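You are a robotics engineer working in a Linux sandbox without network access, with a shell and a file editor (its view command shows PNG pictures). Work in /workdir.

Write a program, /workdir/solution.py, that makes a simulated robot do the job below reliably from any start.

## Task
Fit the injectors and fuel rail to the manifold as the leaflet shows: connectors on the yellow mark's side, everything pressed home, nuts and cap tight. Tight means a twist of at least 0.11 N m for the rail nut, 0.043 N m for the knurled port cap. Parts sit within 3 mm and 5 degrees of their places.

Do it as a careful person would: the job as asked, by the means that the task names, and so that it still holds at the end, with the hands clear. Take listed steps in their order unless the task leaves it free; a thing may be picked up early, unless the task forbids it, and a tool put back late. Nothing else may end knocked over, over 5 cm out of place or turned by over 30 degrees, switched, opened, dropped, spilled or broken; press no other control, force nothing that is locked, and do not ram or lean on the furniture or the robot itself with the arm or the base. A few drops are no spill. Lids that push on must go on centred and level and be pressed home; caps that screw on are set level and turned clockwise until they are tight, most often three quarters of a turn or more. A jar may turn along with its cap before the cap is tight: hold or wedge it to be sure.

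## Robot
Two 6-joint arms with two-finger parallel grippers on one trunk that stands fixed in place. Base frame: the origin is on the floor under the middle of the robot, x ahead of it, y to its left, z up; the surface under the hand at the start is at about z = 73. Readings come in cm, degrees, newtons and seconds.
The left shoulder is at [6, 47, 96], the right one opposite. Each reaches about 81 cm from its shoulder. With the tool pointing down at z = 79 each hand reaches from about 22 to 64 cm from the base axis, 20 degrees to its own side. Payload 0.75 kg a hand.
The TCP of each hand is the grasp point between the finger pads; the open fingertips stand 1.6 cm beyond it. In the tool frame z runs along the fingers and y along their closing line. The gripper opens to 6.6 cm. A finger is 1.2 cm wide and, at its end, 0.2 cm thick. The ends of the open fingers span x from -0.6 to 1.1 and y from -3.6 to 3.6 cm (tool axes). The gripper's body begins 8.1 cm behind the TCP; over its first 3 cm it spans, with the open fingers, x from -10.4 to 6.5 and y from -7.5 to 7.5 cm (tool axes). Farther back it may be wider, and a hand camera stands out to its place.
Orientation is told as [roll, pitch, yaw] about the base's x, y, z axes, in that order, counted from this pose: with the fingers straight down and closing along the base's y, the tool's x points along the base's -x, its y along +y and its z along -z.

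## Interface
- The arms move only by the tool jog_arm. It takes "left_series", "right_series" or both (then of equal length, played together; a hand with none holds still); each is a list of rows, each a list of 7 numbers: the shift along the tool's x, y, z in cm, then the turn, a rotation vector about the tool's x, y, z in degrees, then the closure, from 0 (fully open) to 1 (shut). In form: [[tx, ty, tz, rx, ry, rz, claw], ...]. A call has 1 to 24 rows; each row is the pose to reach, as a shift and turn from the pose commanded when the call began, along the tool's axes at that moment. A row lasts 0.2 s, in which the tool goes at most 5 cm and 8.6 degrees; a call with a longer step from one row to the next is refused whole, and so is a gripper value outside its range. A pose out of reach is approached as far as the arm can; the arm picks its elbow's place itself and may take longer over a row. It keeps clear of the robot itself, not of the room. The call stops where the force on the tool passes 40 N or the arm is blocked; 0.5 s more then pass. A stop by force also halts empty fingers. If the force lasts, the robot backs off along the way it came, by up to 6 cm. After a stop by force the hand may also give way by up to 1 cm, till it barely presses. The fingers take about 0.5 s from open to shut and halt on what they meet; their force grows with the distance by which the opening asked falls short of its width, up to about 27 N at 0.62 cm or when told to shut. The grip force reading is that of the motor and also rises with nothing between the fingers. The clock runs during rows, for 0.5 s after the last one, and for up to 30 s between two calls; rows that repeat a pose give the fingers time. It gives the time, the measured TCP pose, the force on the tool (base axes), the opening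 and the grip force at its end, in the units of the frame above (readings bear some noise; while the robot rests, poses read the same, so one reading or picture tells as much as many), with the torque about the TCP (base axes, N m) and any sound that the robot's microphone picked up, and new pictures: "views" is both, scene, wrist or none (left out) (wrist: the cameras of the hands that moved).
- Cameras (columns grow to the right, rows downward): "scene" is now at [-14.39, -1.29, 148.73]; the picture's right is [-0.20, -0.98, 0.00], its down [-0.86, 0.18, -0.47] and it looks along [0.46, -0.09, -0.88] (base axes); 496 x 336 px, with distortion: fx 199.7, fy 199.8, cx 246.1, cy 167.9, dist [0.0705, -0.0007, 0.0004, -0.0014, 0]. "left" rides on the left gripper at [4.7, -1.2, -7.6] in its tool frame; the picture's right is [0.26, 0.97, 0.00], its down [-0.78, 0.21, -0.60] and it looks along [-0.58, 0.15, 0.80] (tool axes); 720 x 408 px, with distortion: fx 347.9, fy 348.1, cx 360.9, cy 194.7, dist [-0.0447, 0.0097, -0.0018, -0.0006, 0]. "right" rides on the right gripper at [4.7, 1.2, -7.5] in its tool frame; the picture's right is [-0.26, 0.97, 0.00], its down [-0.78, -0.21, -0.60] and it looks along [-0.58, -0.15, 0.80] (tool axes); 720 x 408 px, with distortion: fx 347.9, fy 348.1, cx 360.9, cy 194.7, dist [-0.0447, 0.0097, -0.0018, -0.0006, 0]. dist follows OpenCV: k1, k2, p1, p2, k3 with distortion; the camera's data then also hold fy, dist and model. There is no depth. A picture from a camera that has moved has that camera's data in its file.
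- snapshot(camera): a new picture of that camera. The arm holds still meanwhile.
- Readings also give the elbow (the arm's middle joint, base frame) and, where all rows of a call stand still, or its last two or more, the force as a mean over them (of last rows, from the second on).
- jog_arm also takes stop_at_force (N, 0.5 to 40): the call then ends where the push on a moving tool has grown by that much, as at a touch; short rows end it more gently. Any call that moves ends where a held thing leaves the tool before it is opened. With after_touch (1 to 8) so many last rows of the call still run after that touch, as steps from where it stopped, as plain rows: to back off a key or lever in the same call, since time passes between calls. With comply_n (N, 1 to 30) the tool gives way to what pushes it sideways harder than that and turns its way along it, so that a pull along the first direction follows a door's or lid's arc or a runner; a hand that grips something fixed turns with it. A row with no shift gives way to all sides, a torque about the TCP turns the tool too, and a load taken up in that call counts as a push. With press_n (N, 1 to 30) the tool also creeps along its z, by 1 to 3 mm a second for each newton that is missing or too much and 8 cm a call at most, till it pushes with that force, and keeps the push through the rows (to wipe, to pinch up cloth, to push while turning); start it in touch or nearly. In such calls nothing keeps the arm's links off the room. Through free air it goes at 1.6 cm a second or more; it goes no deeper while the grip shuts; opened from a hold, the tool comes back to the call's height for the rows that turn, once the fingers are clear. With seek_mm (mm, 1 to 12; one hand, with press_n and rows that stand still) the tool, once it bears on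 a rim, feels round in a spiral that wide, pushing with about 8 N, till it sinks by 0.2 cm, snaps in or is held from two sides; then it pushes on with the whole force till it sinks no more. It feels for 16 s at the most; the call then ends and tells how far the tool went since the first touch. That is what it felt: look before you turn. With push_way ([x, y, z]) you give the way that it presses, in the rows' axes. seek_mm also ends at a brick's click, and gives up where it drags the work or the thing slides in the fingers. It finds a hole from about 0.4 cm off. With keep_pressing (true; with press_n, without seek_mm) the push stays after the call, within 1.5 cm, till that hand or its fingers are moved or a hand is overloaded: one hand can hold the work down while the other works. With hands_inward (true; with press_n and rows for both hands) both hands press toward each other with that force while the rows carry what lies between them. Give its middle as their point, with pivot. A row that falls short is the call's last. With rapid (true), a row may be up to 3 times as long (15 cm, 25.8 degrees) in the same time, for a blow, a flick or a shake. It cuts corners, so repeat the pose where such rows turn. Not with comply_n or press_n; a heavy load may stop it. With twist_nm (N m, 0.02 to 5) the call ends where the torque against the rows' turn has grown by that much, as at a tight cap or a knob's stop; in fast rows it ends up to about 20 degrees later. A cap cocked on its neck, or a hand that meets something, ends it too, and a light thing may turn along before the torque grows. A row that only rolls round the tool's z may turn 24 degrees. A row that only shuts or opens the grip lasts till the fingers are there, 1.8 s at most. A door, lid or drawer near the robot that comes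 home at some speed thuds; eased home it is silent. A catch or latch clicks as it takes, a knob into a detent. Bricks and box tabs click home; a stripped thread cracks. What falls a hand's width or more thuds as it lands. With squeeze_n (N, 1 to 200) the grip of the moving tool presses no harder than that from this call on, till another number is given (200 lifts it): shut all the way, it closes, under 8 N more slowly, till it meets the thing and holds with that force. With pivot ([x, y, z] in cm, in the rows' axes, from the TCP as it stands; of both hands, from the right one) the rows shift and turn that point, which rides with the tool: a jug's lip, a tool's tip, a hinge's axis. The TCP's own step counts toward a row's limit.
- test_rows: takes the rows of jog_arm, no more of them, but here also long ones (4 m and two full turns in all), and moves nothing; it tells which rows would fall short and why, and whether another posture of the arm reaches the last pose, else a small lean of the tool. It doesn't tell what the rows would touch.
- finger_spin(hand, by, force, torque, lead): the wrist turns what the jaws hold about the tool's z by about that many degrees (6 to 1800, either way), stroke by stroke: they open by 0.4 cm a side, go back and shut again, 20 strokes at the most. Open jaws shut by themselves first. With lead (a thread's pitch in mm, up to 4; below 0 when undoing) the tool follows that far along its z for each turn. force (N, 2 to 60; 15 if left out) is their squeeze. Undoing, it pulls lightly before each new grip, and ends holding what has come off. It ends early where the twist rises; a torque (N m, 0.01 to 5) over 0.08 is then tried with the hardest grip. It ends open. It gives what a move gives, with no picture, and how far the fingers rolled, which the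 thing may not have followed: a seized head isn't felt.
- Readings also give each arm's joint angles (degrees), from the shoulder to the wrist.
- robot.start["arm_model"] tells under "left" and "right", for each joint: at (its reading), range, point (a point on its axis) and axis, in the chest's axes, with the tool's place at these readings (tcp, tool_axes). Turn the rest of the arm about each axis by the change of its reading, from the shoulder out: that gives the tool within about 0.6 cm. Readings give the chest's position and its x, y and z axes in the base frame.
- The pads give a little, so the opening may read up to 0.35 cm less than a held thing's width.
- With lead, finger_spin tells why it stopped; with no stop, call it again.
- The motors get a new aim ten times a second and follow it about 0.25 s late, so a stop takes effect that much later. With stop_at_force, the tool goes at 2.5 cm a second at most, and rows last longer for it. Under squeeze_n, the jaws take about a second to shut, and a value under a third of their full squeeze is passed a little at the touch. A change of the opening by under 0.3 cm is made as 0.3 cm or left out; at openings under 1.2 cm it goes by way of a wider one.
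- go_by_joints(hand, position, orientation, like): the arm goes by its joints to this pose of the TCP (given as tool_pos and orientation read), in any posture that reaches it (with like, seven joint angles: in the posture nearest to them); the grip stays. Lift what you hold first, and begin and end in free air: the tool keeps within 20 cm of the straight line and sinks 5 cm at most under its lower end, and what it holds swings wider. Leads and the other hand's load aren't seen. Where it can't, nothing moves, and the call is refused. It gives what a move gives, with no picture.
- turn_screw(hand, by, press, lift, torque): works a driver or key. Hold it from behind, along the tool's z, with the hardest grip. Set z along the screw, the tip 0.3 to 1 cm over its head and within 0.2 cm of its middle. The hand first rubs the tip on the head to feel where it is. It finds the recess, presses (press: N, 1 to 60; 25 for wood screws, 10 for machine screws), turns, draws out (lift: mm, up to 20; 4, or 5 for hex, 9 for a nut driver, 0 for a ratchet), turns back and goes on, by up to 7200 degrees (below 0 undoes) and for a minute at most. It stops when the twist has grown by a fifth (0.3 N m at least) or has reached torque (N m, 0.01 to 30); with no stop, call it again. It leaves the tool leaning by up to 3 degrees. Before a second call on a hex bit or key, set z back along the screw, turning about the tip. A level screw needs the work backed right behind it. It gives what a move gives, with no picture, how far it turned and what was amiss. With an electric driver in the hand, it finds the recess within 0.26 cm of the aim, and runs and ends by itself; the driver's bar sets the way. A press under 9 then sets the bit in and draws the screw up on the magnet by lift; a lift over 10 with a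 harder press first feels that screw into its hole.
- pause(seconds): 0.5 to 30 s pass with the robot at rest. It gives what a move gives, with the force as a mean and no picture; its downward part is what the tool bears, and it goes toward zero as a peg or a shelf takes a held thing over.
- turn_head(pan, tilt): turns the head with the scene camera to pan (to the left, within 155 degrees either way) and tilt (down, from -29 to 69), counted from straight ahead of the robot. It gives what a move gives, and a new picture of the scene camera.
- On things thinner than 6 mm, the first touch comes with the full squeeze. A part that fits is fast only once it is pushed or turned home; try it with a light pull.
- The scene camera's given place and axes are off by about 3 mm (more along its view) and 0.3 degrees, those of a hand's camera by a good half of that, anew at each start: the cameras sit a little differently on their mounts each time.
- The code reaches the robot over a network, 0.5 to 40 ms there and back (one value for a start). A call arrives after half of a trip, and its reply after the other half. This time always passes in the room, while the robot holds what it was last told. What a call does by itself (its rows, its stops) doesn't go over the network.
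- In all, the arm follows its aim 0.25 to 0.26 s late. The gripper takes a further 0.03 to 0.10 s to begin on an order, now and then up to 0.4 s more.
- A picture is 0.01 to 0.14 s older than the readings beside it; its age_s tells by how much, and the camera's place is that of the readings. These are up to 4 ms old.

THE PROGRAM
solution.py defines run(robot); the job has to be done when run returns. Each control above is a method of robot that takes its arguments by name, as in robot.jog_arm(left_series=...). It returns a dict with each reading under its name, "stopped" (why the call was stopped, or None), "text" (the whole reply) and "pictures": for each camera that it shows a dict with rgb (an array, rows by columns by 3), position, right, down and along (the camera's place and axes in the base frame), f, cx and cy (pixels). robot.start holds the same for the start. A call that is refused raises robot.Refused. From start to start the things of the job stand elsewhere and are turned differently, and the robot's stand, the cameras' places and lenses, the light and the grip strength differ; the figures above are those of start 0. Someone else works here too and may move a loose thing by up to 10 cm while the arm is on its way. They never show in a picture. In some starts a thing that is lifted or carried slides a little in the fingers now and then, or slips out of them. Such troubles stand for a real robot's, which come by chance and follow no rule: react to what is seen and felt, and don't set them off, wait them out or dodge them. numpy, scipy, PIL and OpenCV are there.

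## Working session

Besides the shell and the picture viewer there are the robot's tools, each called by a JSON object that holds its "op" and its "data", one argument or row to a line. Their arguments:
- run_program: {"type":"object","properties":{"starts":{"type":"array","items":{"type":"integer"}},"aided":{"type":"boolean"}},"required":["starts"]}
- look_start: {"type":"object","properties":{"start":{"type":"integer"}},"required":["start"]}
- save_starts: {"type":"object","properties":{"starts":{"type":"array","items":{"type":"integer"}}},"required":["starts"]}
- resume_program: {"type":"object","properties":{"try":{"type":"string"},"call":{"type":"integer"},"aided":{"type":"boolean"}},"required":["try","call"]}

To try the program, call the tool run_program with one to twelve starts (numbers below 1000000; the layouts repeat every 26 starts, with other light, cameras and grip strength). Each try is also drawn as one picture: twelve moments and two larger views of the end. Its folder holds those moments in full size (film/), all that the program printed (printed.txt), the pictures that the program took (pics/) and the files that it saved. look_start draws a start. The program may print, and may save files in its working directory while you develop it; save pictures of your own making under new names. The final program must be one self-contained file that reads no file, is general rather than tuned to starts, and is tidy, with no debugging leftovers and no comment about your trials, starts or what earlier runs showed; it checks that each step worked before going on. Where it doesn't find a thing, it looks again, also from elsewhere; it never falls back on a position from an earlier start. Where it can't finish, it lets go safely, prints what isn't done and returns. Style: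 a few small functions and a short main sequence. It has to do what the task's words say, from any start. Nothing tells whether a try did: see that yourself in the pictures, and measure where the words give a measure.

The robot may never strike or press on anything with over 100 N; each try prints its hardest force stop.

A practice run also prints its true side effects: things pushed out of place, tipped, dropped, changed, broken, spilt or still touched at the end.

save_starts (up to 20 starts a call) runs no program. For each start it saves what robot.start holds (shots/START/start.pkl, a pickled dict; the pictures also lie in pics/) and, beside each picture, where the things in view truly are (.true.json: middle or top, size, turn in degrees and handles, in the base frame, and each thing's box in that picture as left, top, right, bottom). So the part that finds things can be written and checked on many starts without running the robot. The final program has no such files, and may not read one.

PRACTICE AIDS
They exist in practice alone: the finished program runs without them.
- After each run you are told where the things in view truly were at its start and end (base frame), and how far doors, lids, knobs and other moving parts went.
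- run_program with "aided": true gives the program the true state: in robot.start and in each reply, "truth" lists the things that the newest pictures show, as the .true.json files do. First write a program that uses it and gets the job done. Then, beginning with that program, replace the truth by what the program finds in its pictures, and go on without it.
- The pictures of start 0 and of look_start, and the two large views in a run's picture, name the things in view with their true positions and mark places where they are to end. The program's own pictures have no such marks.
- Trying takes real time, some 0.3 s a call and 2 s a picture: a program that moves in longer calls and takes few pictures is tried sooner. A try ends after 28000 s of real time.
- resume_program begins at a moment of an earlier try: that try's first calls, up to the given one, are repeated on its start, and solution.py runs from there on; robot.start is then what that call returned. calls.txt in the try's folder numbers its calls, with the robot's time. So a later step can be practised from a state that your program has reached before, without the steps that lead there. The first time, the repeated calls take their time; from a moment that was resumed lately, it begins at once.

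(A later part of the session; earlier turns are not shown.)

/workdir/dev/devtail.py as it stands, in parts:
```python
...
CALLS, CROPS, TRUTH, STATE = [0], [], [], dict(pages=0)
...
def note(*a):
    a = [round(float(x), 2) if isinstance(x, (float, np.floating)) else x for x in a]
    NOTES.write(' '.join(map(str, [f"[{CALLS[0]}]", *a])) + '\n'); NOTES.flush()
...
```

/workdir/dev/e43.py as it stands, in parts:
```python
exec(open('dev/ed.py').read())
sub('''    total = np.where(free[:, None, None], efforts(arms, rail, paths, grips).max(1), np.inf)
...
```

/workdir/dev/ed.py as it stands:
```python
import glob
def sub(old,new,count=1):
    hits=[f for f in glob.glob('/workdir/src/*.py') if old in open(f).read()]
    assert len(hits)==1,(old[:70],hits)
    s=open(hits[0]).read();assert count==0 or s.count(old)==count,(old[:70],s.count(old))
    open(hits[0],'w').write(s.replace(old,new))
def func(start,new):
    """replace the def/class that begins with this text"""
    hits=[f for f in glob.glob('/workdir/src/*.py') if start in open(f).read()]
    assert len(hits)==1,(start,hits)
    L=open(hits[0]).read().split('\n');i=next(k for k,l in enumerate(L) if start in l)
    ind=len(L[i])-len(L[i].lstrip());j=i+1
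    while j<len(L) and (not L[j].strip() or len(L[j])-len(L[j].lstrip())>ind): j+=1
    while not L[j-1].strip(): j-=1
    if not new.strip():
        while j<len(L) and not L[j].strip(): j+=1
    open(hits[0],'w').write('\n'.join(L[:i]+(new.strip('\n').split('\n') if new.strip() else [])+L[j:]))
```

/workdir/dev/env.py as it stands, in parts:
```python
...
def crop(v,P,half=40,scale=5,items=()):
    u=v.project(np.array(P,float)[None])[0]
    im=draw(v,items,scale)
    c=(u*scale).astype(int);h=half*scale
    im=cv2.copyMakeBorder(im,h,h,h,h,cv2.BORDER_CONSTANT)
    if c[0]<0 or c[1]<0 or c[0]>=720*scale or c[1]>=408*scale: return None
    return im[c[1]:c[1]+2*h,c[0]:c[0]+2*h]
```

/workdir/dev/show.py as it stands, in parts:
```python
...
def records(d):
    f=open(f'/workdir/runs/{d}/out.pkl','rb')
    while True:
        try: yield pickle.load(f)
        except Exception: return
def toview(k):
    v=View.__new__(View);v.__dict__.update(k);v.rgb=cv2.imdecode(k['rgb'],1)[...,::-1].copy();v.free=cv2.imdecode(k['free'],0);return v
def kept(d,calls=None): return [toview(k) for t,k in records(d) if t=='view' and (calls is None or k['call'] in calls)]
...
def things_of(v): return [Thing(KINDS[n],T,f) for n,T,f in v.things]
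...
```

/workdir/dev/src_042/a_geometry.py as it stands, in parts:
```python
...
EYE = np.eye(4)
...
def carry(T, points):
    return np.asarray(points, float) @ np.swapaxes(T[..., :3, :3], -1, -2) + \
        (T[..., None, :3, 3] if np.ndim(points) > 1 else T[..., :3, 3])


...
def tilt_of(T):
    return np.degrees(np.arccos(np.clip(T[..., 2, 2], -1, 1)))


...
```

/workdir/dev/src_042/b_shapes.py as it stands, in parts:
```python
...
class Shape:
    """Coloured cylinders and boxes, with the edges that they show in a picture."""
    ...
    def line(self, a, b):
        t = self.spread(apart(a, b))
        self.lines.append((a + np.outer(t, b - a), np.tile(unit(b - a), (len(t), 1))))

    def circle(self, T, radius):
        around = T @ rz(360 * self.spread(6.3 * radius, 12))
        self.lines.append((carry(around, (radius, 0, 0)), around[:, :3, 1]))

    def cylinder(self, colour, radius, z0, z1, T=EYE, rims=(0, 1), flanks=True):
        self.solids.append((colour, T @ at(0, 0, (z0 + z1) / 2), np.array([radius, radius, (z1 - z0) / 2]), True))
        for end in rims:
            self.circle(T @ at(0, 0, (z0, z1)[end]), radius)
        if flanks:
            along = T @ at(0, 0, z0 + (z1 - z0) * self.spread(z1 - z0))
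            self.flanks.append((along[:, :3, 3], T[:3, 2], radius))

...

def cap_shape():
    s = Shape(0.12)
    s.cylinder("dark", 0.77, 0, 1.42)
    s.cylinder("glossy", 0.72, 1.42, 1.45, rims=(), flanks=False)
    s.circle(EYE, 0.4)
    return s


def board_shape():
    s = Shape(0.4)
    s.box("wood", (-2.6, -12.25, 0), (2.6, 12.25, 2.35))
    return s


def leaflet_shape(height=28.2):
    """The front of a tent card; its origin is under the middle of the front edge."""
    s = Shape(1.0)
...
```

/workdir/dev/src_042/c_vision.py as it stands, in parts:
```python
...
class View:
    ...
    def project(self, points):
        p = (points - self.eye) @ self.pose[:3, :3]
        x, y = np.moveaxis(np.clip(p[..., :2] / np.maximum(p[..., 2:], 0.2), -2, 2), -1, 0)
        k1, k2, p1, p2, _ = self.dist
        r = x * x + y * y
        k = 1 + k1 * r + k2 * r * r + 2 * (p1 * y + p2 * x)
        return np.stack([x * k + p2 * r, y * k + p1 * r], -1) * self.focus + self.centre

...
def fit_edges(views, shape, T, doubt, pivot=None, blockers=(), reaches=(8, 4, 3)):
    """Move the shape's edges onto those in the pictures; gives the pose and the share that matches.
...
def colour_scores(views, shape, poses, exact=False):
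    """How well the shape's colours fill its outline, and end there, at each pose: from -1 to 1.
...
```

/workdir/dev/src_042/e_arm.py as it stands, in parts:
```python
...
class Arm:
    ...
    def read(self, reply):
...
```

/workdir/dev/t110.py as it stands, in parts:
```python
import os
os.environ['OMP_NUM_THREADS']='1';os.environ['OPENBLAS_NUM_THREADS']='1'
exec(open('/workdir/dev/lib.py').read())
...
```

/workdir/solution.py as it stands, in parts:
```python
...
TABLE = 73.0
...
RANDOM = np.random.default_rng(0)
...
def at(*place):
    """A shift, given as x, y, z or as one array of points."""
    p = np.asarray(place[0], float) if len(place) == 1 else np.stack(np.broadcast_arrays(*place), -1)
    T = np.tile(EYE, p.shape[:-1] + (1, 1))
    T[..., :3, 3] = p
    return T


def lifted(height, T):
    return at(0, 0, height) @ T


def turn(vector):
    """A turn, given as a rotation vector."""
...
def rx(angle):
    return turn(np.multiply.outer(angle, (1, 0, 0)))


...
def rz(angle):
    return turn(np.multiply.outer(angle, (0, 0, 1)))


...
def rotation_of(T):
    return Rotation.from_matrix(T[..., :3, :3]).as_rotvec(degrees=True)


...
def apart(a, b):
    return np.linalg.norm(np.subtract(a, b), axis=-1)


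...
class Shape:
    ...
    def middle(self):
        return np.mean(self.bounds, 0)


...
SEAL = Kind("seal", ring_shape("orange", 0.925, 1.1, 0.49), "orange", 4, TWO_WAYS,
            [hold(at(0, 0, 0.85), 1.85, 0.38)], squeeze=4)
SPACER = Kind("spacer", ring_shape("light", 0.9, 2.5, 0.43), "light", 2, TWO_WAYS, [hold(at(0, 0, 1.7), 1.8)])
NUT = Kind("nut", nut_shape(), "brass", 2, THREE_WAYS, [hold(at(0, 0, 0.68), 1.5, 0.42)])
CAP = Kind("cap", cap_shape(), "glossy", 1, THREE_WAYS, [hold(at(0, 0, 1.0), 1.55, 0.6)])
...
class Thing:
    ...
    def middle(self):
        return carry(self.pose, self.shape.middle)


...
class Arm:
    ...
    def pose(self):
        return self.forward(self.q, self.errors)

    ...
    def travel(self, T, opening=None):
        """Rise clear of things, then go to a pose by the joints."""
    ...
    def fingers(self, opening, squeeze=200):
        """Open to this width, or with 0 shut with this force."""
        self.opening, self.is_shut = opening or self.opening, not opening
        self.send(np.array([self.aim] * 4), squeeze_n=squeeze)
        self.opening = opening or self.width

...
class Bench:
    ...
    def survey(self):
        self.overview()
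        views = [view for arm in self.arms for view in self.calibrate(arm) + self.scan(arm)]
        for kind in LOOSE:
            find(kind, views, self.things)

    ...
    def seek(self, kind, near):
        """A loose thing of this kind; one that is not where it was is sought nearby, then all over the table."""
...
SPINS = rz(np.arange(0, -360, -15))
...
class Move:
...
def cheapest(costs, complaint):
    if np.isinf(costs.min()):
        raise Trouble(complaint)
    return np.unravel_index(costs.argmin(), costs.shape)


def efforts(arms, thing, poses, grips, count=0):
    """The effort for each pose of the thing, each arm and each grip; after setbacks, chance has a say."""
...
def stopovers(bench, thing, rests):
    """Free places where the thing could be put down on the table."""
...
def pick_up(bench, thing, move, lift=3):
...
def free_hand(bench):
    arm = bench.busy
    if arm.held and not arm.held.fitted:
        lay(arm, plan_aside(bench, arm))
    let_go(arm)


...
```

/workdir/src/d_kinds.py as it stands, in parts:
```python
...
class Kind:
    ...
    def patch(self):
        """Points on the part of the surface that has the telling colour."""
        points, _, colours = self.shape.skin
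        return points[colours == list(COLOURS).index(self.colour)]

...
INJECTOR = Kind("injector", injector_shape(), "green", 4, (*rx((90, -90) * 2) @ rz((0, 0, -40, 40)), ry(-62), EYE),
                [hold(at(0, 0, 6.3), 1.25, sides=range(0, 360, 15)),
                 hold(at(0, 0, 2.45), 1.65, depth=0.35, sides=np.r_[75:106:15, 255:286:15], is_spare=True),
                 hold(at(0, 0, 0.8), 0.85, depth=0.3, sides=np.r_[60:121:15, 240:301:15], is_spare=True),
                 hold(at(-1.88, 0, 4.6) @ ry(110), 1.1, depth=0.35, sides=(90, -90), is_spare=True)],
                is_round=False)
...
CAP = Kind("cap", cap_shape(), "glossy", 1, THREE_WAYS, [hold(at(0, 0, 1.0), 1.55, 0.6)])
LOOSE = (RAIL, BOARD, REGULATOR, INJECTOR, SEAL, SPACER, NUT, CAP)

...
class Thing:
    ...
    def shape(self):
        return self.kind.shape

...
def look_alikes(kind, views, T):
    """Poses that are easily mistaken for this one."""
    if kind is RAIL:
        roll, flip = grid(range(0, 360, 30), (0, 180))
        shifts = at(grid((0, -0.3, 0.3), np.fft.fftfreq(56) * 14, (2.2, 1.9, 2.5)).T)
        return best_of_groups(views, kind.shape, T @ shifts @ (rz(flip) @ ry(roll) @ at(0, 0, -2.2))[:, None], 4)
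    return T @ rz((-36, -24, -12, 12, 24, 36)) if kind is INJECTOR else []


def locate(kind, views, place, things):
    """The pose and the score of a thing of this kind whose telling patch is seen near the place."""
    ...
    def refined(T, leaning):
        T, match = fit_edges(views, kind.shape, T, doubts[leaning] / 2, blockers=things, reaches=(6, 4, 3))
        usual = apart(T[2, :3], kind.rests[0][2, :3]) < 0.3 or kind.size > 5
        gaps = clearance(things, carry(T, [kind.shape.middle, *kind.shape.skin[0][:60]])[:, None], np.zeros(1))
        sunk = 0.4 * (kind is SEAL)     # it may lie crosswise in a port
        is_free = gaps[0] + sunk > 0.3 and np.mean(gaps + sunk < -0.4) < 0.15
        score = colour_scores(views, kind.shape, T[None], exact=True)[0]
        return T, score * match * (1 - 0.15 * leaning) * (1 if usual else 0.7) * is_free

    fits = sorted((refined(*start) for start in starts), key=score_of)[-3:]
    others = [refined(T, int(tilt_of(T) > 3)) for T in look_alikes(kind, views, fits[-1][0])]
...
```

```bash
cd /workdir && cat dev/hooks.py; cat dev/build.py; cat dev/mkinsp.py; python3 - <<'E'
exec(open('/workdir/dev/show.py').read().split("if __name__")[0])
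v=kept('044_start18',[195])[0]
print([t for t in v.truth if 'cap' in t['name']])
E
```

```text
_press_injector = STEPS[1].fasten
def crooked(b, step, thing, seat):
    STATE['inj'] = STATE.get('inj', 0) + 1
    _press_injector(b, step, thing, seat @ rz(8 * (STATE['inj'] == 4)))
STEPS[1].fasten = crooked
_stopovers = stopovers
def fallen(b, step, seat):
    global stopovers
    mode = (0, 60, 0, 130)[int(round(b.robot.start['left_tool_pos'][0] * 100)) % 4]
    if mode and not STATE.get('fell'):
        STATE['fell'] = True; ROLL[0] = -5; note('HOOK', mode)
        try:
            for _ in range(5):
                rail = b.work = b.seek(RAIL, seat[:3, 3])
                if tilt_of(rail.pose) > mode: break
                stopovers = lambda b, t, rests: _stopovers(b, t, [ry(-90 * (tilt_of(rail.pose) > 60))])
                right_rail(b, rail)
        finally:
            ROLL[0] = 5; stopovers = _stopovers; note('HOOK done')
    insert(b, step, seat)
STEPS[3].place = fallen
import glob,sys
src=''.join(open(f).read() for f in sorted(glob.glob('/workdir/src/[a-y]_*.py')))
for f in sys.argv[1:]: src+=open(f).read()
open('/workdir/solution.py','w').write(src)
exec(open('/workdir/dev/show.py').read().split("if __name")[0])
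import re
out=[]
for d in sorted(sum((glob.glob('runs/'+a+'*') for a in sys.argv[1:]),[])):
    vs=[k for t,k in records(d[5:]) if t=='view'];seen=[]
    for l in open(d+'/notes.txt'):
        m=re.match(r'\[(\d+)\] inspect (\w+) (\S+) \[([^]]*)\]',l)
        if not m: continue
        c=int(m[1]);ks=[k for k in vs if k['call']<=c][-2:];P=np.array(m[4].split(),float)
        if any(n==m[2] and apart(P,Q)<0.5 for n,Q in seen) and m[2]!='regulator': continue
        seen.append((m[2],P));out.append((d[5:],c,m[2],P,ks))
pickle.dump(out,open('dev/insp.pkl','wb'));print(len(out))
[{'name': 'knurled port cap', 'centre': [61.3, -5.5, 73.8], 'size': [1.6, 1.6, 1.5], 'yaw': -154.0, 'tilt': 90, 'foot_top_z': [72.7, 74.9]}]
```

```bash
cd /workdir && cat > dev/hook_tumble.py <<'E'
def assemble(b):
    b.survey()
    for n in range(34):
        kind = (CAP, NUT, CAP, NUT, CAP, SPACER, NUT, SEAL)[n % 8]
        try:
            thing = b.work = b.seek(kind, np.array([42, -30, 73]))
            stops = stopovers(b, thing, [turn(rotation_of(thing.pose))])
            stops = stops[np.argsort(apart(stops[:, :3, 3], thing.middle))[:20]]
            ends = lifted(2.2, at(stops[:, :3, 3]) @ rz(RANDOM.uniform(0, 360, len(stops))) @ rx(RANDOM.uniform(55, 85, len(stops))) @ turn(rotation_of(thing.pose)))
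            grips = kind.grips
            take = efforts(b.arms, thing, thing.pose @ SPINS, grips)
            ends = (ends[:, None] @ SPINS[::2]).reshape(-1, 4, 4)
            put = efforts(b.arms, thing, ends, grips)
            k, a, g = cheapest(take.min(0) + put + RANDOM.uniform(0, 0.5, put.shape), 'none')
            move = Move(b.arms[a], grips.width[g], thing.pose @ SPINS[take[:, a, g].argmin()], grips.pose[g], ends[k])
            pick_up(b, thing, move)
            move.arm.travel(move.target @ move.arm.grip)
            thing.pose = at(*thing.middle[:2], TABLE)
            move.arm.held = None; move.arm.fingers(5)
            b.seek(kind, thing.middle)
        except (Trouble, b.robot.Refused) as e:
            note('TROUBLE', e)
            with suppress(Trouble): free_hand(b)
    return []
STATE['limit'] = 1300
E
python3 dev/build.py dev/devtail.py dev/hook_tumble.py; python3 -m py_compile solution.py
```

```text
(no output)
```

{"op": "run_program", "data": {
  "starts": [0,1,2,3,4,7],
  "aided": true
}}

```text
start 0: the program ran to its end; ended at 1955 s after 1301 calls; force stops 0; side effects: none; picture: runs/045_start0/film.png
truly, at the start (base frame, cm): orange injector seal middle [60.0, 28.0, 73.5], turned 131.0 degrees; orange injector seal middle [43.3, 33.1, 73.5], turned -151.0 degrees; orange injector seal middle [33.9, 38.0, 73.5], turned 87.0 degrees; orange injector seal middle [36.5, 25.8, 73.5], turned 62.0 degrees; rail spacer middle [39.1, 0.3, 74.2], turned 111.0 degrees; rail spacer middle [54.2, -47.1, 74.2], turned -170.0 degrees; red fuel rail middle [31.6, -6.9, 75.3], turned -91.0 degrees; tested injector middle [55.3, 13.2, 74.1], turned 17.0 degrees; tested injector middle [33.8, 16.5, 73.9], turned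 26.0 degrees; tested injector middle [67.5, 31.4, 73.9], turned 122.0 degrees; tested injector middle [62.7, 41.2, 73.9], turned -62.0 degrees; rail nut middle [60.4, -26.1, 73.5], turned -149.0 degrees; rail nut middle [49.3, -28.5, 73.5], turned 35.0 degrees; pressure regulator middle [48.0, 16.7, 75.0], turned 168.0 degrees; knurled port cap middle [39.8, -15.3, 73.8], turned 169.0 degrees; drilled board middle [53.0, 27.5, 74.2], turned -90.0 degrees
truly, at the end (base frame, cm): orange injector seal middle [60.0, 28.0, 73.5], turned 131.0 degrees; orange injector seal middle [43.3, 33.1, 73.5], turned -151.0 degrees; orange injector seal middle [33.9, 38.0, 73.5], turned 87.0 degrees; orange injector seal middle [40.2, 32.2, 73.9], turned -159.0 degrees; rail spacer middle [39.2, 0.9, 74.2], turned 114.0 degrees; rail spacer middle [50.5, -30.7, 73.9], turned -89.0 degrees; red fuel rail middle [32.9, -4.2, 75.3], turned -91.0 degrees; tested injector middle [55.3, 13.2, 74.1], turned 17.0 degrees; tested injector middle [33.8, 16.5, 73.9], turned 26.0 degrees; tested injector middle [67.5, 31.4, 73.9], turned 122.0 degrees; rail nut middle [39.0, -35.4, 73.5], turned -155.0 degrees; pressure regulator middle [48.0, 16.7, 75.0], turned 168.0 degrees; knurled port cap middle [40.7, 28.1, 73.8], turned -96.0 degrees; drilled board middle [53.0, 27.5, 74.2], turned -90.0 degrees
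lf.read(self.robot.pause(seconds=0.5))
              ~~~~~~~~~~~~~~~~^^^^^^^^^^^^^
  File "solution.py", line 2044, in call
    if CALLS[0] > STATE.get('limit', 2600): raise SystemError('call limit')
                                            ^^^^^^^^^^^^^^^^^^^^^^^^^^^^^^^
SystemError: call limit

start 1: the program ran to its end; ended at 2040 s after 1301 calls; force stops 0; side effects: none; picture: runs/045_start1/film.png
truly, at the start (base frame, cm): orange injector seal middle [37.0, 18.9, 73.5], turned -4.0 degrees; orange injector seal middle [62.6, 33.9, 73.5], turned 52.0 degrees; orange injector seal middle [43.2, 47.0, 73.5], turned 120.0 degrees; rail spacer middle [50.8, -35.3, 74.2], turned -143.0 degrees; rail spacer middle [31.6, -24.3, 74.2], turned 178.0 degrees; red fuel rail middle [35.0, -1.1, 75.3], turned 92.0 degrees; tested injector middle [39.2, 35.0, 73.9], turned -4.0 degrees; tested injector middle [62.7, 8.9, 73.9], turned 54.0 degrees; tested injector middle [68.9, 29.7, 73.9], turned -175.0 degrees; tested injector middle [62.7, 20.3, 73.9], turned 89.0 degrees; rail nut middle [45.5, -24.8, 73.5], turned 132.0 degrees; rail nut middle [47.7, -30.7, 73.5], turned 147.0 degrees; pressure regulator middle [45.2, 45.5, 75.1], turned 127.0 degrees; knurled port cap middle [45.9, -18.5, 73.8], turned 14.0 degrees; drilled board middle [53.0, 32.5, 74.2], turned -90.0 degrees
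truly, at the end (base frame, cm): orange injector seal middle [31.7, 22.5, 73.5], turned -142.0 degrees; orange injector seal middle [33.7, 27.5, 73.5], turned -152.0 degrees; orange injector seal middle [62.6, 33.9, 73.5], turned 52.0 degrees; orange injector seal middle [43.2, 47.0, 73.5], turned 120.0 degrees; rail spacer middle [51.6, -43.2, 73.9], turned 26.0 degrees; rail spacer middle [31.6, -24.3, 74.2], turned 178.0 degrees; red fuel rail middle [35.2, -1.1, 75.3], turned 91.0 degrees; tested injector middle [39.2, 35.0, 73.9], turned -4.0 degrees; tested injector middle [62.7, 8.9, 73.9], turned 54.0 degrees; tested injector middle [68.9, 29.7, 73.9], turned -175.0 degrees; tested injector middle [62.7, 20.3, 73.9], turned 89.0 degrees; rail nut middle [53.7, -30.9, 73.7], turned 72.0 degrees; rail nut middle [49.2, -30.7, 73.7], turned -96.0 degrees; pressure regulator middle [45.2, 45.5, 75.1], turned 127.0 degrees; knurled port cap middle [42.1, -30.9, 73.8], turned -10.0 degrees; leaflet middle [78.3, -3.1, 86.3], turned -90.0 degrees
lf.read(self.robot.pause(seconds=0.5))
              ~~~~~~~~~~~~~~~~^^^^^^^^^^^^^
  File "solution.py", line 2044, in call
    if CALLS[0] > STATE.get('limit', 2600): raise SystemError('call limit')
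                                            ^^^^^^^^^^^^^^^^^^^^^^^^^^^^^^^
SystemError: call limit

start 2: the program ran to its end; ended at 1901 s after 1301 calls; force stops 0; side effects: none; picture: runs/045_start2/film.png
truly, at the start (base frame, cm): orange injector seal middle [31.0, 11.5, 73.5], turned -48.0 degrees; orange injector seal middle [62.4, 20.4, 73.5], turned -122.0 degrees; orange injector seal middle [72.8, 34.6, 73.5], turned -98.0 degrees; orange injector seal middle [43.1, 20.9, 73.5], turned 72.0 degrees; rail spacer middle [66.7, -27.3, 74.2], turned 27.0 degrees; rail spacer middle [45.1, -35.8, 74.2], turned -26.0 degrees; red fuel rail middle [38.4, -13.0, 75.3], turned -68.0 degrees; tested injector middle [36.2, 18.1, 73.9], turned -110.0 degrees; tested injector middle [43.4, 28.6, 73.9], turned 34.0 degrees; tested injector middle [62.1, 12.7, 73.9], turned 85.0 degrees; tested injector middle [40.5, 42.7, 73.9], turned -175.0 degrees; rail nut middle [61.3, -29.3, 73.5], turned 34.0 degrees; rail nut middle [33.4, -38.8, 73.5], turned 131.0 degrees; pressure regulator middle [62.1, -5.2, 75.1], turned -178.0 degrees; knurled port cap middle [38.5, -36.1, 73.8], turned 151.0 degrees; drilled board middle [53.0, 27.5, 74.2], turned -90.0 degrees
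truly, at the end (base frame, cm): 
lf.read(self.robot.pause(seconds=0.5))
              ~~~~~~~~~~~~~~~~^^^^^^^^^^^^^
  File "solution.py", line 2044, in call
    if CALLS[0] > STATE.get('limit', 2600): raise SystemError('call limit')
                                            ^^^^^^^^^^^^^^^^^^^^^^^^^^^^^^^
SystemError: call limit

start 3: the program ran to its end; ended at 1998 s after 1301 calls; force stops 0; side effects: none; picture: runs/045_start3/film.png
truly, at the start (base frame, cm): orange injector seal middle [31.4, 4.4, 73.5], turned -171.0 degrees; orange injector seal middle [34.4, -4.7, 73.5], turned -1.0 degrees; orange injector seal middle [28.8, 28.5, 73.5], turned -100.0 degrees; orange injector seal middle [28.2, 12.1, 73.5], turned 79.0 degrees; rail spacer middle [33.8, -47.4, 74.2], turned -21.0 degrees; rail spacer middle [51.0, -40.5, 74.2], turned -138.0 degrees; red fuel rail middle [26.7, -15.4, 75.3], turned -95.0 degrees; tested injector middle [42.1, 24.1, 73.9], turned 134.0 degrees; tested injector middle [64.5, 33.3, 73.9], turned -85.0 degrees; tested injector middle [55.7, -13.2, 73.9], turned -7.0 degrees; tested injector middle [53.4, 38.7, 73.9], turned -54.0 degrees; rail nut middle [37.8, -37.7, 73.5], turned 157.0 degrees; rail nut middle [34.7, -12.4, 73.5], turned 120.0 degrees; pressure regulator middle [56.5, -24.5, 75.1], turned 79.0 degrees; knurled port cap middle [27.7, -44.8, 73.8], turned -61.0 degrees; drilled board middle [48.0, 17.5, 74.2], turned -90.0 degrees
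truly, at the end (base frame, cm): orange injector seal middle [33.4, 10.3, 73.5], turned -8.0 degrees; orange injector seal middle [28.8, 28.5, 73.5], turned -100.0 degrees; rail spacer middle [33.8, -47.4, 74.2], turned -21.0 degrees; rail spacer middle [36.0, -40.5, 74.2], turned -101.0 degrees; red fuel rail middle [26.7, -15.4, 75.3], turned -95.0 degrees; tested injector middle [42.1, 24.1, 73.9], turned 134.0 degrees; tested injector middle [64.5, 33.3, 73.9], turned -85.0 degrees; tested injector middle [55.7, -13.2, 73.9], turned -7.0 degrees; tested injector middle [53.4, 38.7, 73.9], turned -54.0 degrees; pressure regulator middle [56.5, -24.5, 75.1], turned 79.0 degrees; leaflet middle [71.1, -8.3, 86.3], turned -90.0 degrees; drilled board middle [48.0, 17.5, 74.2], turned -90.0 degrees
           ~~~~~~~~~~~~~~~~~~^^^^^^^^^^^^^^^^^^^^^^^^^^^^^^^^^^^^^^^^^^^^^^^^^^^^^
  File "solution.py", line 2044, in call
    if CALLS[0] > STATE.get('limit', 2600): raise SystemError('call limit')
                                            ^^^^^^^^^^^^^^^^^^^^^^^^^^^^^^^
SystemError: call limit

start 4: the program ran to its end; ended at 1874 s after 1301 calls; force stops 0; side effects: w port cap is still touched; picture: runs/045_start4/film.png
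truly, at the start (base frame, cm): orange injector seal middle [28.3, 37.3, 73.5], turned -31.0 degrees; orange injector seal middle [56.1, 33.5, 73.5], turned -63.0 degrees; orange injector seal middle [36.9, 37.3, 73.5], turned 31.0 degrees; rail spacer middle [23.8, -17.1, 74.2], turned -42.0 degrees; rail spacer middle [28.4, -35.4, 74.2], turned 46.0 degrees; red fuel rail middle [30.4, 5.1, 75.3], turned 75.0 degrees; tested injector middle [40.3, 43.8, 73.9], turned -76.0 degrees; tested injector middle [55.0, 42.9, 73.9], turned 160.0 degrees; tested injector middle [36.4, 27.4, 73.9], turned -145.0 degrees; tested injector middle [47.6, 9.9, 74.7], turned 88.0 degrees; rail nut middle [41.2, -41.3, 73.5], turned -67.0 degrees; rail nut middle [28.4, -27.8, 73.5], turned -111.0 degrees; pressure regulator middle [43.4, 16.9, 75.1], turned 113.0 degrees; knurled port cap middle [34.6, -36.7, 73.8], turned -164.0 degrees; drilled board middle [48.8, 26.5, 74.2], turned -89.0 degrees; leaflet middle [72.8, -17.7, 86.3], turned -85.0 degrees
truly, at the end (base frame, cm): orange injector seal middle [50.5, 43.8, 73.9], turned -161.0 degrees; orange injector seal middle [28.3, 37.3, 73.5], turned -31.0 degrees; orange injector seal middle [36.9, 37.3, 73.5], turned 31.0 degrees; rail spacer middle [23.8, -17.1, 74.2], turned -42.0 degrees; rail spacer middle [32.2, -14.9, 74.2], turned 162.0 degrees; red fuel rail middle [30.4, 5.1, 75.3], turned 75.0 degrees; tested injector middle [40.3, 43.8, 73.9], turned -76.0 degrees; tested injector middle [55.0, 42.9, 73.9], turned 160.0 degrees; tested injector middle [36.4, 27.4, 73.9], turned -145.0 degrees; tested injector middle [47.6, 9.9, 74.7], turned 88.0 degrees; pressure regulator middle [43.4, 16.9, 75.1],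 turned 113.0 degrees; knurled port cap middle [41.1, -49.0, 77.1], turned -17.0 degrees; leaflet middle [72.8, -17.7, 86.3], turned -85.0 degrees
ide)["pictures"][self.side])
                ~~~~~~~~~~~~~~~~~~~^^^^^^^^^^^^^^^^^^
  File "solution.py", line 2044, in call
    if CALLS[0] > STATE.get('limit', 2600): raise SystemError('call limit')
                                            ^^^^^^^^^^^^^^^^^^^^^^^^^^^^^^^
SystemError: call limit

start 7: the program ran to its end; ended at 1840 s after 1301 calls; force stops 0; side effects: none; picture: runs/045_start7/film.png
truly, at the start (base frame, cm): orange injector seal middle [32.2, -0.8, 73.5], turned 95.0 degrees; orange injector seal middle [56.5, 9.9, 73.5], turned 120.0 degrees; orange injector seal middle [37.9, 21.0, 73.5], turned 0.0 degrees; orange injector seal middle [32.6, 37.6, 73.5], turned 151.0 degrees; rail spacer middle [55.1, -13.7, 74.2], turned 51.0 degrees; rail spacer middle [49.9, -30.9, 74.2], turned -145.0 degrees; red fuel rail middle [30.5, -23.6, 75.3], turned -96.0 degrees; tested injector middle [43.5, 36.0, 73.9], turned -62.0 degrees; tested injector middle [62.9, 27.7, 73.9], turned -55.0 degrees; tested injector middle [30.1, 10.9, 73.9], turned 115.0 degrees; tested injector middle [29.3, 25.3, 73.9], turned -39.0 degrees; rail nut middle [41.4, -50.2, 73.5], turned -33.0 degrees; pressure regulator middle [37.1, 33.3, 75.1], turned -100.0 degrees; knurled port cap middle [40.2, -28.9, 73.8], turned 23.0 degrees; drilled board middle [48.0, 22.5, 74.2], turned -90.0 degrees
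truly, at the end (base frame, cm): 
ide)["pictures"][self.side])
                ~~~~~~~~~~~~~~~~~~~^^^^^^^^^^^^^^^^^^
  File "solution.py", line 2044, in call
    if CALLS[0] > STATE.get('limit', 2600): raise SystemError('call limit')
                                            ^^^^^^^^^^^^^^^^^^^^^^^^^^^^^^^
SystemError: call limit
```

```bash
cd /workdir && cat > dev/mktumble.py <<'E'
exec(open('/workdir/dev/show.py').read().split("if __name")[0])
import re,collections
out=[];C=collections.Counter()
for d in sorted(sum((glob.glob('runs/'+a+'*') for a in sys.argv[1:]),[])):
    vs=[k for t,k in records(d[5:]) if t=='view']
    for l in open(d+'/notes.txt'):
        m=re.match(r'\[(\d+)\] inspect (cap|nut|spacer|seal) \[(.*?)\] \[(.*?)\] (\S+) \| true.*tilt (\d+) .*mine-true \[(.*?)\]',l)
        if not m: continue
        off=np.array(m[7].split(),float);sc=max(map(float,m[3].split()))
        if sc<0.08 or apart(off,0)>4: continue
        c=int(m[1]);ks=[k for k in vs if k['call']<=c][-2:];P=np.array(m[4].split(),float)
        out.append((d[5:],c,m[2],P,ks,int(m[6])));C[m[2],round(int(m[6])/90)*90,round(float(m[5])/90)*90,sc>0.19]+=1
pickle.dump(out,open('dev/tumble.pkl','wb'));print(len(out))
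for k in sorted(C): print(k,C[k])
E
python3 dev/mktumble.py 044 045 042; grep -h TROUBLE runs/045*/notes.txt | cut -d' ' -f2- | sort | uniq -c
```

```text
364
('cap', 0, 0, True) 58
('cap', 0, 90, False) 1
('cap', 90, 0, True) 20
('cap', 90, 90, True) 7
('cap', 180, 0, True) 23
('nut', 0, 0, True) 52
('nut', 0, 90, False) 2
('nut', 90, 90, True) 43
('nut', 180, 90, False) 2
('nut', 180, 180, True) 15
('seal', 0, 0, True) 76
('seal', 90, 90, True) 8
('seal', 180, 0, False) 1
('seal', 180, 0, True) 3
('spacer', 0, 0, True) 29
('spacer', 90, 90, False) 1
('spacer', 90, 90, True) 21
('spacer', 180, 0, True) 2
      5 TROUBLE no loose cap was found
```

```bash
cd /workdir && cat > dev/t116.py <<'E'
import os
os.environ['OMP_NUM_THREADS']='1';os.environ['OPENBLAS_NUM_THREADS']='1'
exec(open('/workdir/dev/show.py').read().split("if __name")[0])
import collections
name=sys.argv[1];tilts=[int(a) for a in sys.argv[2:] if a.isdigit()];ims=[];C=collections.defaultdict(list)
for n,(d,c,k,P,ks,tt) in enumerate(pickle.load(open('dev/tumble.pkl','rb'))):
    tt=round(tt/90)*90
    if k!=name or tt not in tilts: continue
    vs=[toview(x) for x in ks];th=things_of(vs[-1]);me=min((t for t in th if t.kind.name==k),key=lambda t:apart(t.middle,P));th.remove(me)
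    T,s=locate(me.kind,vs,carry(me.pose,me.kind.patch.mean(0)),th)
    C[tt,round(tilt_of(T)/90)*90].append(round(float(s),2))
    if 'bad' in sys.argv and round(tilt_of(T)/90)*90==tt: continue
    mid=carry(T,me.shape.middle)
    for v in vs:
        im=crop(v,mid,1.8,130);im=np.uint8(255*(im/255)**0.65)
        u=v.project(np.array([mid,mid+1.2*T[:3,2],mid+1.7*T[:3,2]]));u=((u-u[0])*65/(1.8*v.focus[0]/apart(mid,v.eye))+65).astype(int)
        cv2.line(im,tuple(u[1]),tuple(u[2]),(255,0,0),2)
        cv2.putText(im,f'{n} t{tt} {tilt_of(T):.0f} {s:.2f}',(2,10),0,0.36,(255,255,0),1,cv2.LINE_AA);ims.append(im)
for k in sorted(C): print(k,len(C[k]),sorted(C[k])[:12],max(C[k]))
if ims:
  ims=ims[:96];ims+=[0*ims[0]]*(-len(ims)%12)
  cv2.imwrite(f'v/o{name}.jpg',np.vstack([np.hstack(ims[i:i+12]) for i in range(0,len(ims),12)])[...,::-1],[1,92])
E
python3 dev/t116.py cap 90 & python3 dev/t116.py nut 90; wait; grep -B8 -m1 "no loose cap" runs/045*/notes.txt | cut -c6-200
```

```text
(90, 0) 20 [0.27, 0.27, 0.28, 0.29, 0.3, 0.31, 0.32, 0.33, 0.36, 0.37, 0.37, 0.38] 0.44
(90, 90) 7 [0.24, 0.27, 0.3, 0.34, 0.34, 0.37, 0.41] 0.41
(90, 90) 43 [0.01, 0.27, 0.29, 0.3, 0.3, 0.31, 0.31, 0.31, 0.31, 0.31, 0.33, 0.33] 0.43
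045_start0/notes.txt-[568] inspect cap [0.07 0.07 0.06] [73.03 15.87 72.9 ] 12.39 
045_start0/notes.txt-[577] find cap missing 0 [0.09 0.08 0.01 0.01 0.1  0.13 0.02 0.  ]
045_start0/notes.txt-[583] inspect cap [0.11 0.12 0.18] [68.77  3.81 73.74] 13.97 
045_start0/notes.txt-[592] find cap missing 0 [0.   0.11 0.   0.08 0.   0.12 0.11 0.   0.03 0.14]
045_start0/notes.txt-[598] inspect cap [0.14 0.   0.14] [39.59  1.37 75.51] 0.03 
045_start0/notes.txt-[607] find cap missing 0 [0.   0.19 0.   0.04 0.   0.18 0.01 0.04]
045_start0/notes.txt-[613] inspect cap [0.07 0.08 0.07] [30.92 11.22 74.43] 39.37 
045_start0/notes.txt-[622] find cap missing 0 [0.07 0.19 0.11 0.02 0.06 0.2  0.11 0.03]
045_start0/notes.txt:[622] TROUBLE no loose cap was found

045_start1/notes.txt-[554] find cap missing 0 [0.09 0.08 0.1  0.19 0.   0.1  0.13 0.1  0.18 0.  ]
045_start1/notes.txt-[560] inspect cap [0.  0.  0.1] [ 69.22 -21.17  73.29] 30.97 
045_start1/notes.txt-[569] find cap missing 0 [0.01 0.33]
045_start1/notes.txt-[576] inspect cap [0.01 0.01 0.01] [26.76 28.46 73.36] 4.12 
045_start1/notes.txt-[585] find cap missing 1 [0.07 0.05 0.07 0.07 0.1  0.08 0.05 0.07 0.07 0.1 ]
045_start1/notes.txt-[585] find cap missing 0 [0.11 0.14 0.09 0.2  0.   0.1  0.09 0.1  0.2  0.  ]
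045_start1/notes.txt-[591] inspect cap [0.03 0.02 0.02] [24.22 26.76 73.8 ] 92.09 
045_start1/notes.txt-[600] find cap missing 1 [0.09 0.08 0.09 0.07]
045_start1/notes.txt:[600] TROUBLE no loose cap was found

045_start3/notes.txt-[937] find cap missing 0 [0.12 0.   0.   0.11 0.3  0.11 0.24 0.   0.12 0.17]
045_start3/notes.txt-[945] inspect cap [0.01 0.   0.  ] [25.07 46.11 73.76] 90.0 | true [32.0, -21.3] z [72.8, 74.8] tilt 90 yaw 156 mine-true [-8.4 67.   0.5]
045_start3/notes.txt-[954] find cap missing 0 [0.17 0.14 0.1  0.19 0.09 0.12]
045_start3/notes.txt-[960] inspect cap [0.07 0.06 0.07] [46.44 47.4  73.74] 15.76 | true [32.0, -21.3] z [72.8, 74.8] tilt 90 yaw 156 mine-true [14.4 68.3  1.1]
045_start3/notes.txt-[969] find cap missing 1 [0.09 0.04 0.09 0.08 0.09 0.11 0.03 0.1  0.08 0.11]
045_start3/notes.txt-[1048] find cap missing 0 [0.21 0.13 0.18 0.   0.13 0.17 0.13 0.16 0.   0.12]
045_start3/notes.txt-[1056] inspect cap [0.08 0.09 0.1 ] [62.92 11.97 73.33] 40.18 | true [32.0, -21.3] z [72.8, 74.8] tilt 90 yaw 156 mine-true [30.4 33.1  0.2]
045_start3/notes.txt-[1065] find cap missing 0 [0.   0.17 0.05 0.12 0.   0.   0.16 0.06 0.18 0.  ]
045_start3/notes.txt:[1065] TROUBLE no loose cap was found
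```

View /workdir/v/ocap.jpg

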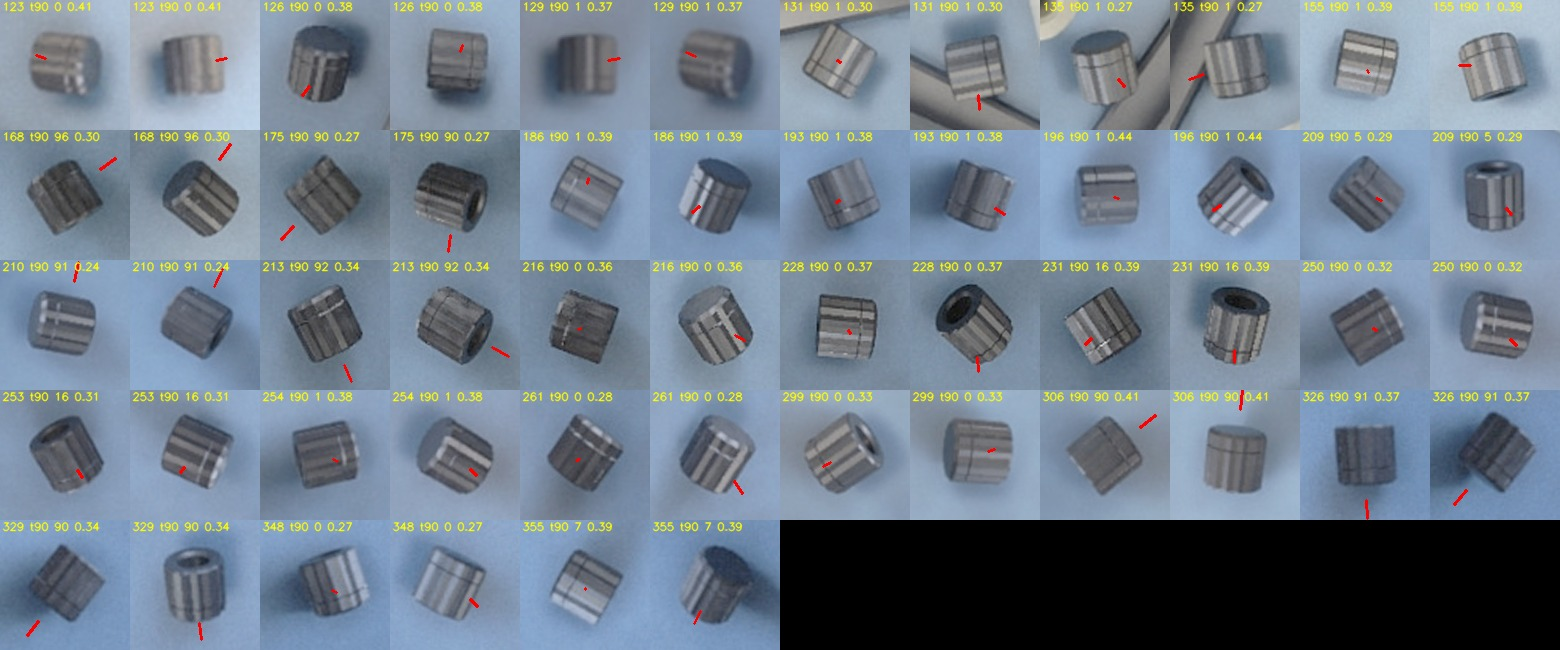

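View /workdir/v/onut.jpg

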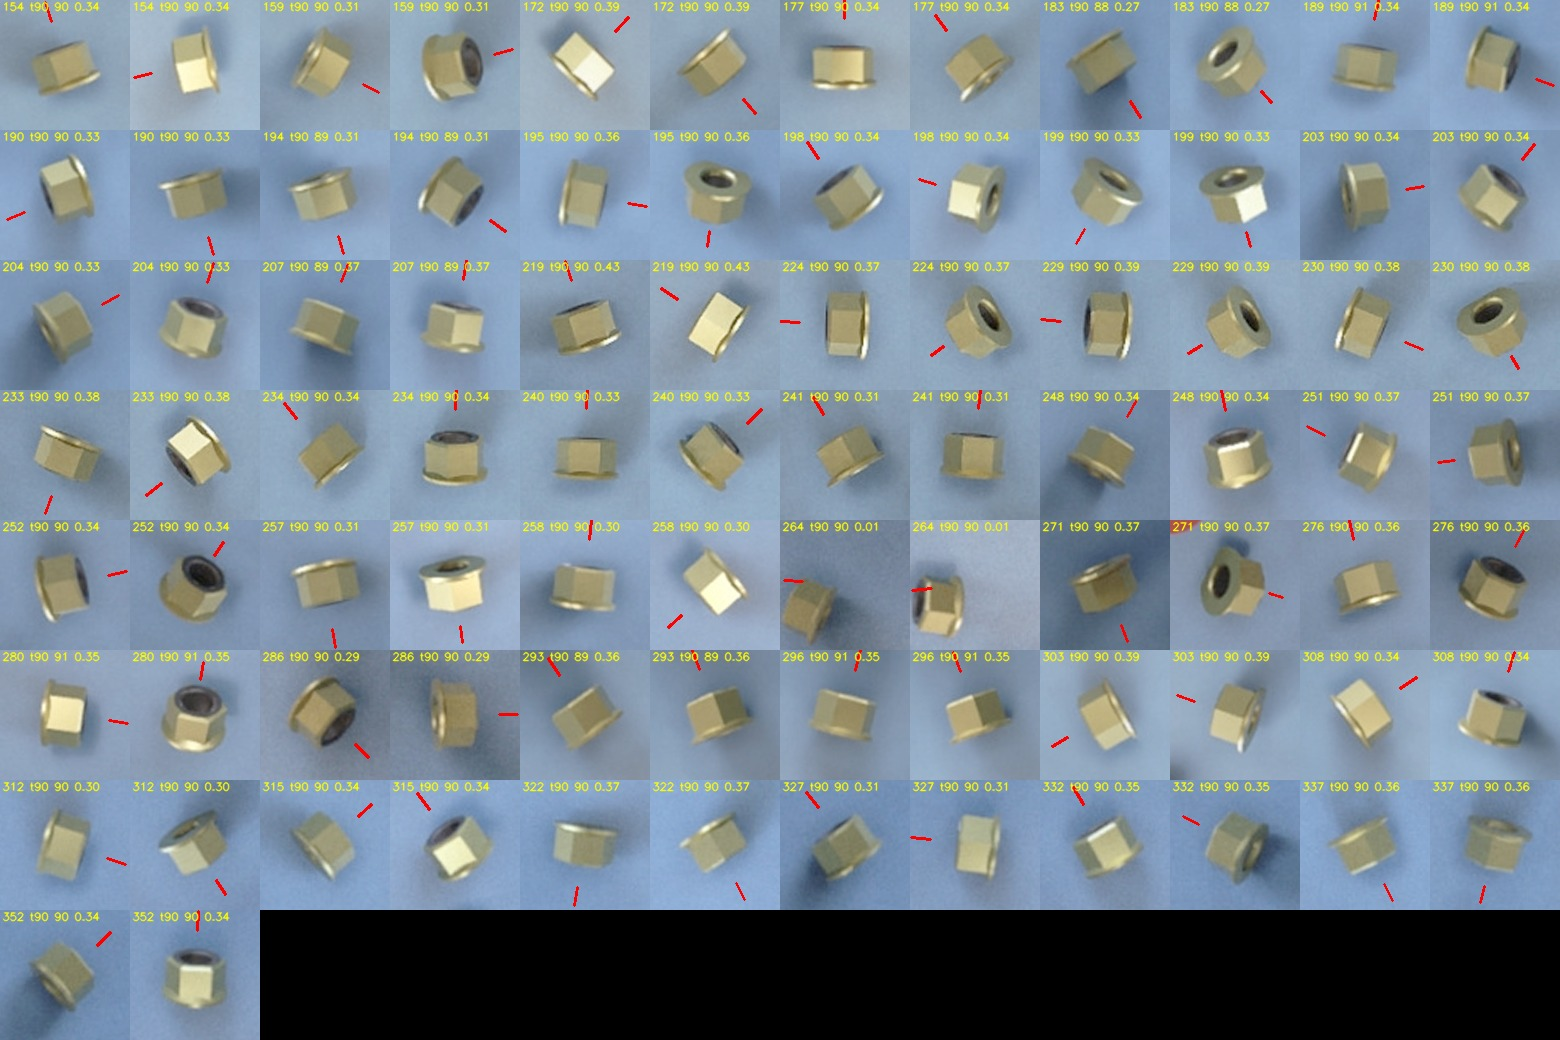

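```bash
cd /workdir && cp -r src /tmp/src_pre && cat > /tmp/e.py <<'E'
exec(open('dev/ed.py').read())
func('def cap_shape', '''def cap_shape():
    s = Shape(0.12)
    s.cylinder("dark", 0.77, 0, 1.42)
    s.cylinder("glossy", 0.76, 0, 1.45, rims=(), flanks=False)
    s.circle(EYE, 0.42)
    return s


def plain_cap_shape():
    """Lines along which the cap shows no edge; its outline alone does not tell how it lies."""
    s = Shape(0.12)
    s.cylinder("dark", 0.77, 0, 1.45, rims=(), flanks=False)
    for z, radius in ((0.3, 0.77), (0.7, 0.77), (1.45, 0.46), (1.45, 0.38)):
        s.circle(at(0, 0, z), radius)
    return s
''')
sub('''LOOSE = (''','''PLAIN_CAP = plain_cap_shape()
LOOSE = (''')
sub('''    return T @ rz((-36, -24, -12, 12, 24, 36)) if kind is INJECTOR else []''','''    if kind is CAP:
        middle = kind.shape.middle
        return at(carry(T, middle)) @ np.r_[rx((0, 180)), rz(range(0, 360, 20)) @ rx(90)] @ at(-middle)
    return T @ rz((-36, -24, -12, 12, 24, 36)) if kind is INJECTOR else []''')
sub('''        score = colour_scores(views, kind.shape, T[None], exact=True)[0]
        return T, score''','''        score = colour_scores(views, kind.shape, T[None], exact=True)[0]
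        if kind is CAP:
            match *= 1.1 - fit_edges(views, PLAIN_CAP, T, (0.01, 0.001), reaches=(1.5,))[1]
        return T, score''')
E
python3 /tmp/e.py; time (python3 dev/t116.py cap 0 180 bad > /tmp/a0 &  python3 dev/t116.py cap 90 ; wait; cat /tmp/a0)
```

```text
(90, 0) 4 [0.02, 0.02, 0.15, 0.22] 0.22
(90, 90) 23 [0.21, 0.24, 0.25, 0.25, 0.27, 0.27, 0.28, 0.28, 0.3, 0.31, 0.31, 0.32] 0.39
(0, 0) 59 [0.04, 0.1, 0.34, 0.35, 0.39, 0.4, 0.4, 0.41, 0.41, 0.42, 0.42, 0.43] 0.57
(180, 0) 23 [0.09, 0.24, 0.26, 0.28, 0.28, 0.29, 0.3, 0.31, 0.32, 0.32, 0.32, 0.34] 0.4
real	1m51.364s
user	2m27.546s
sys	0m0.631s
```

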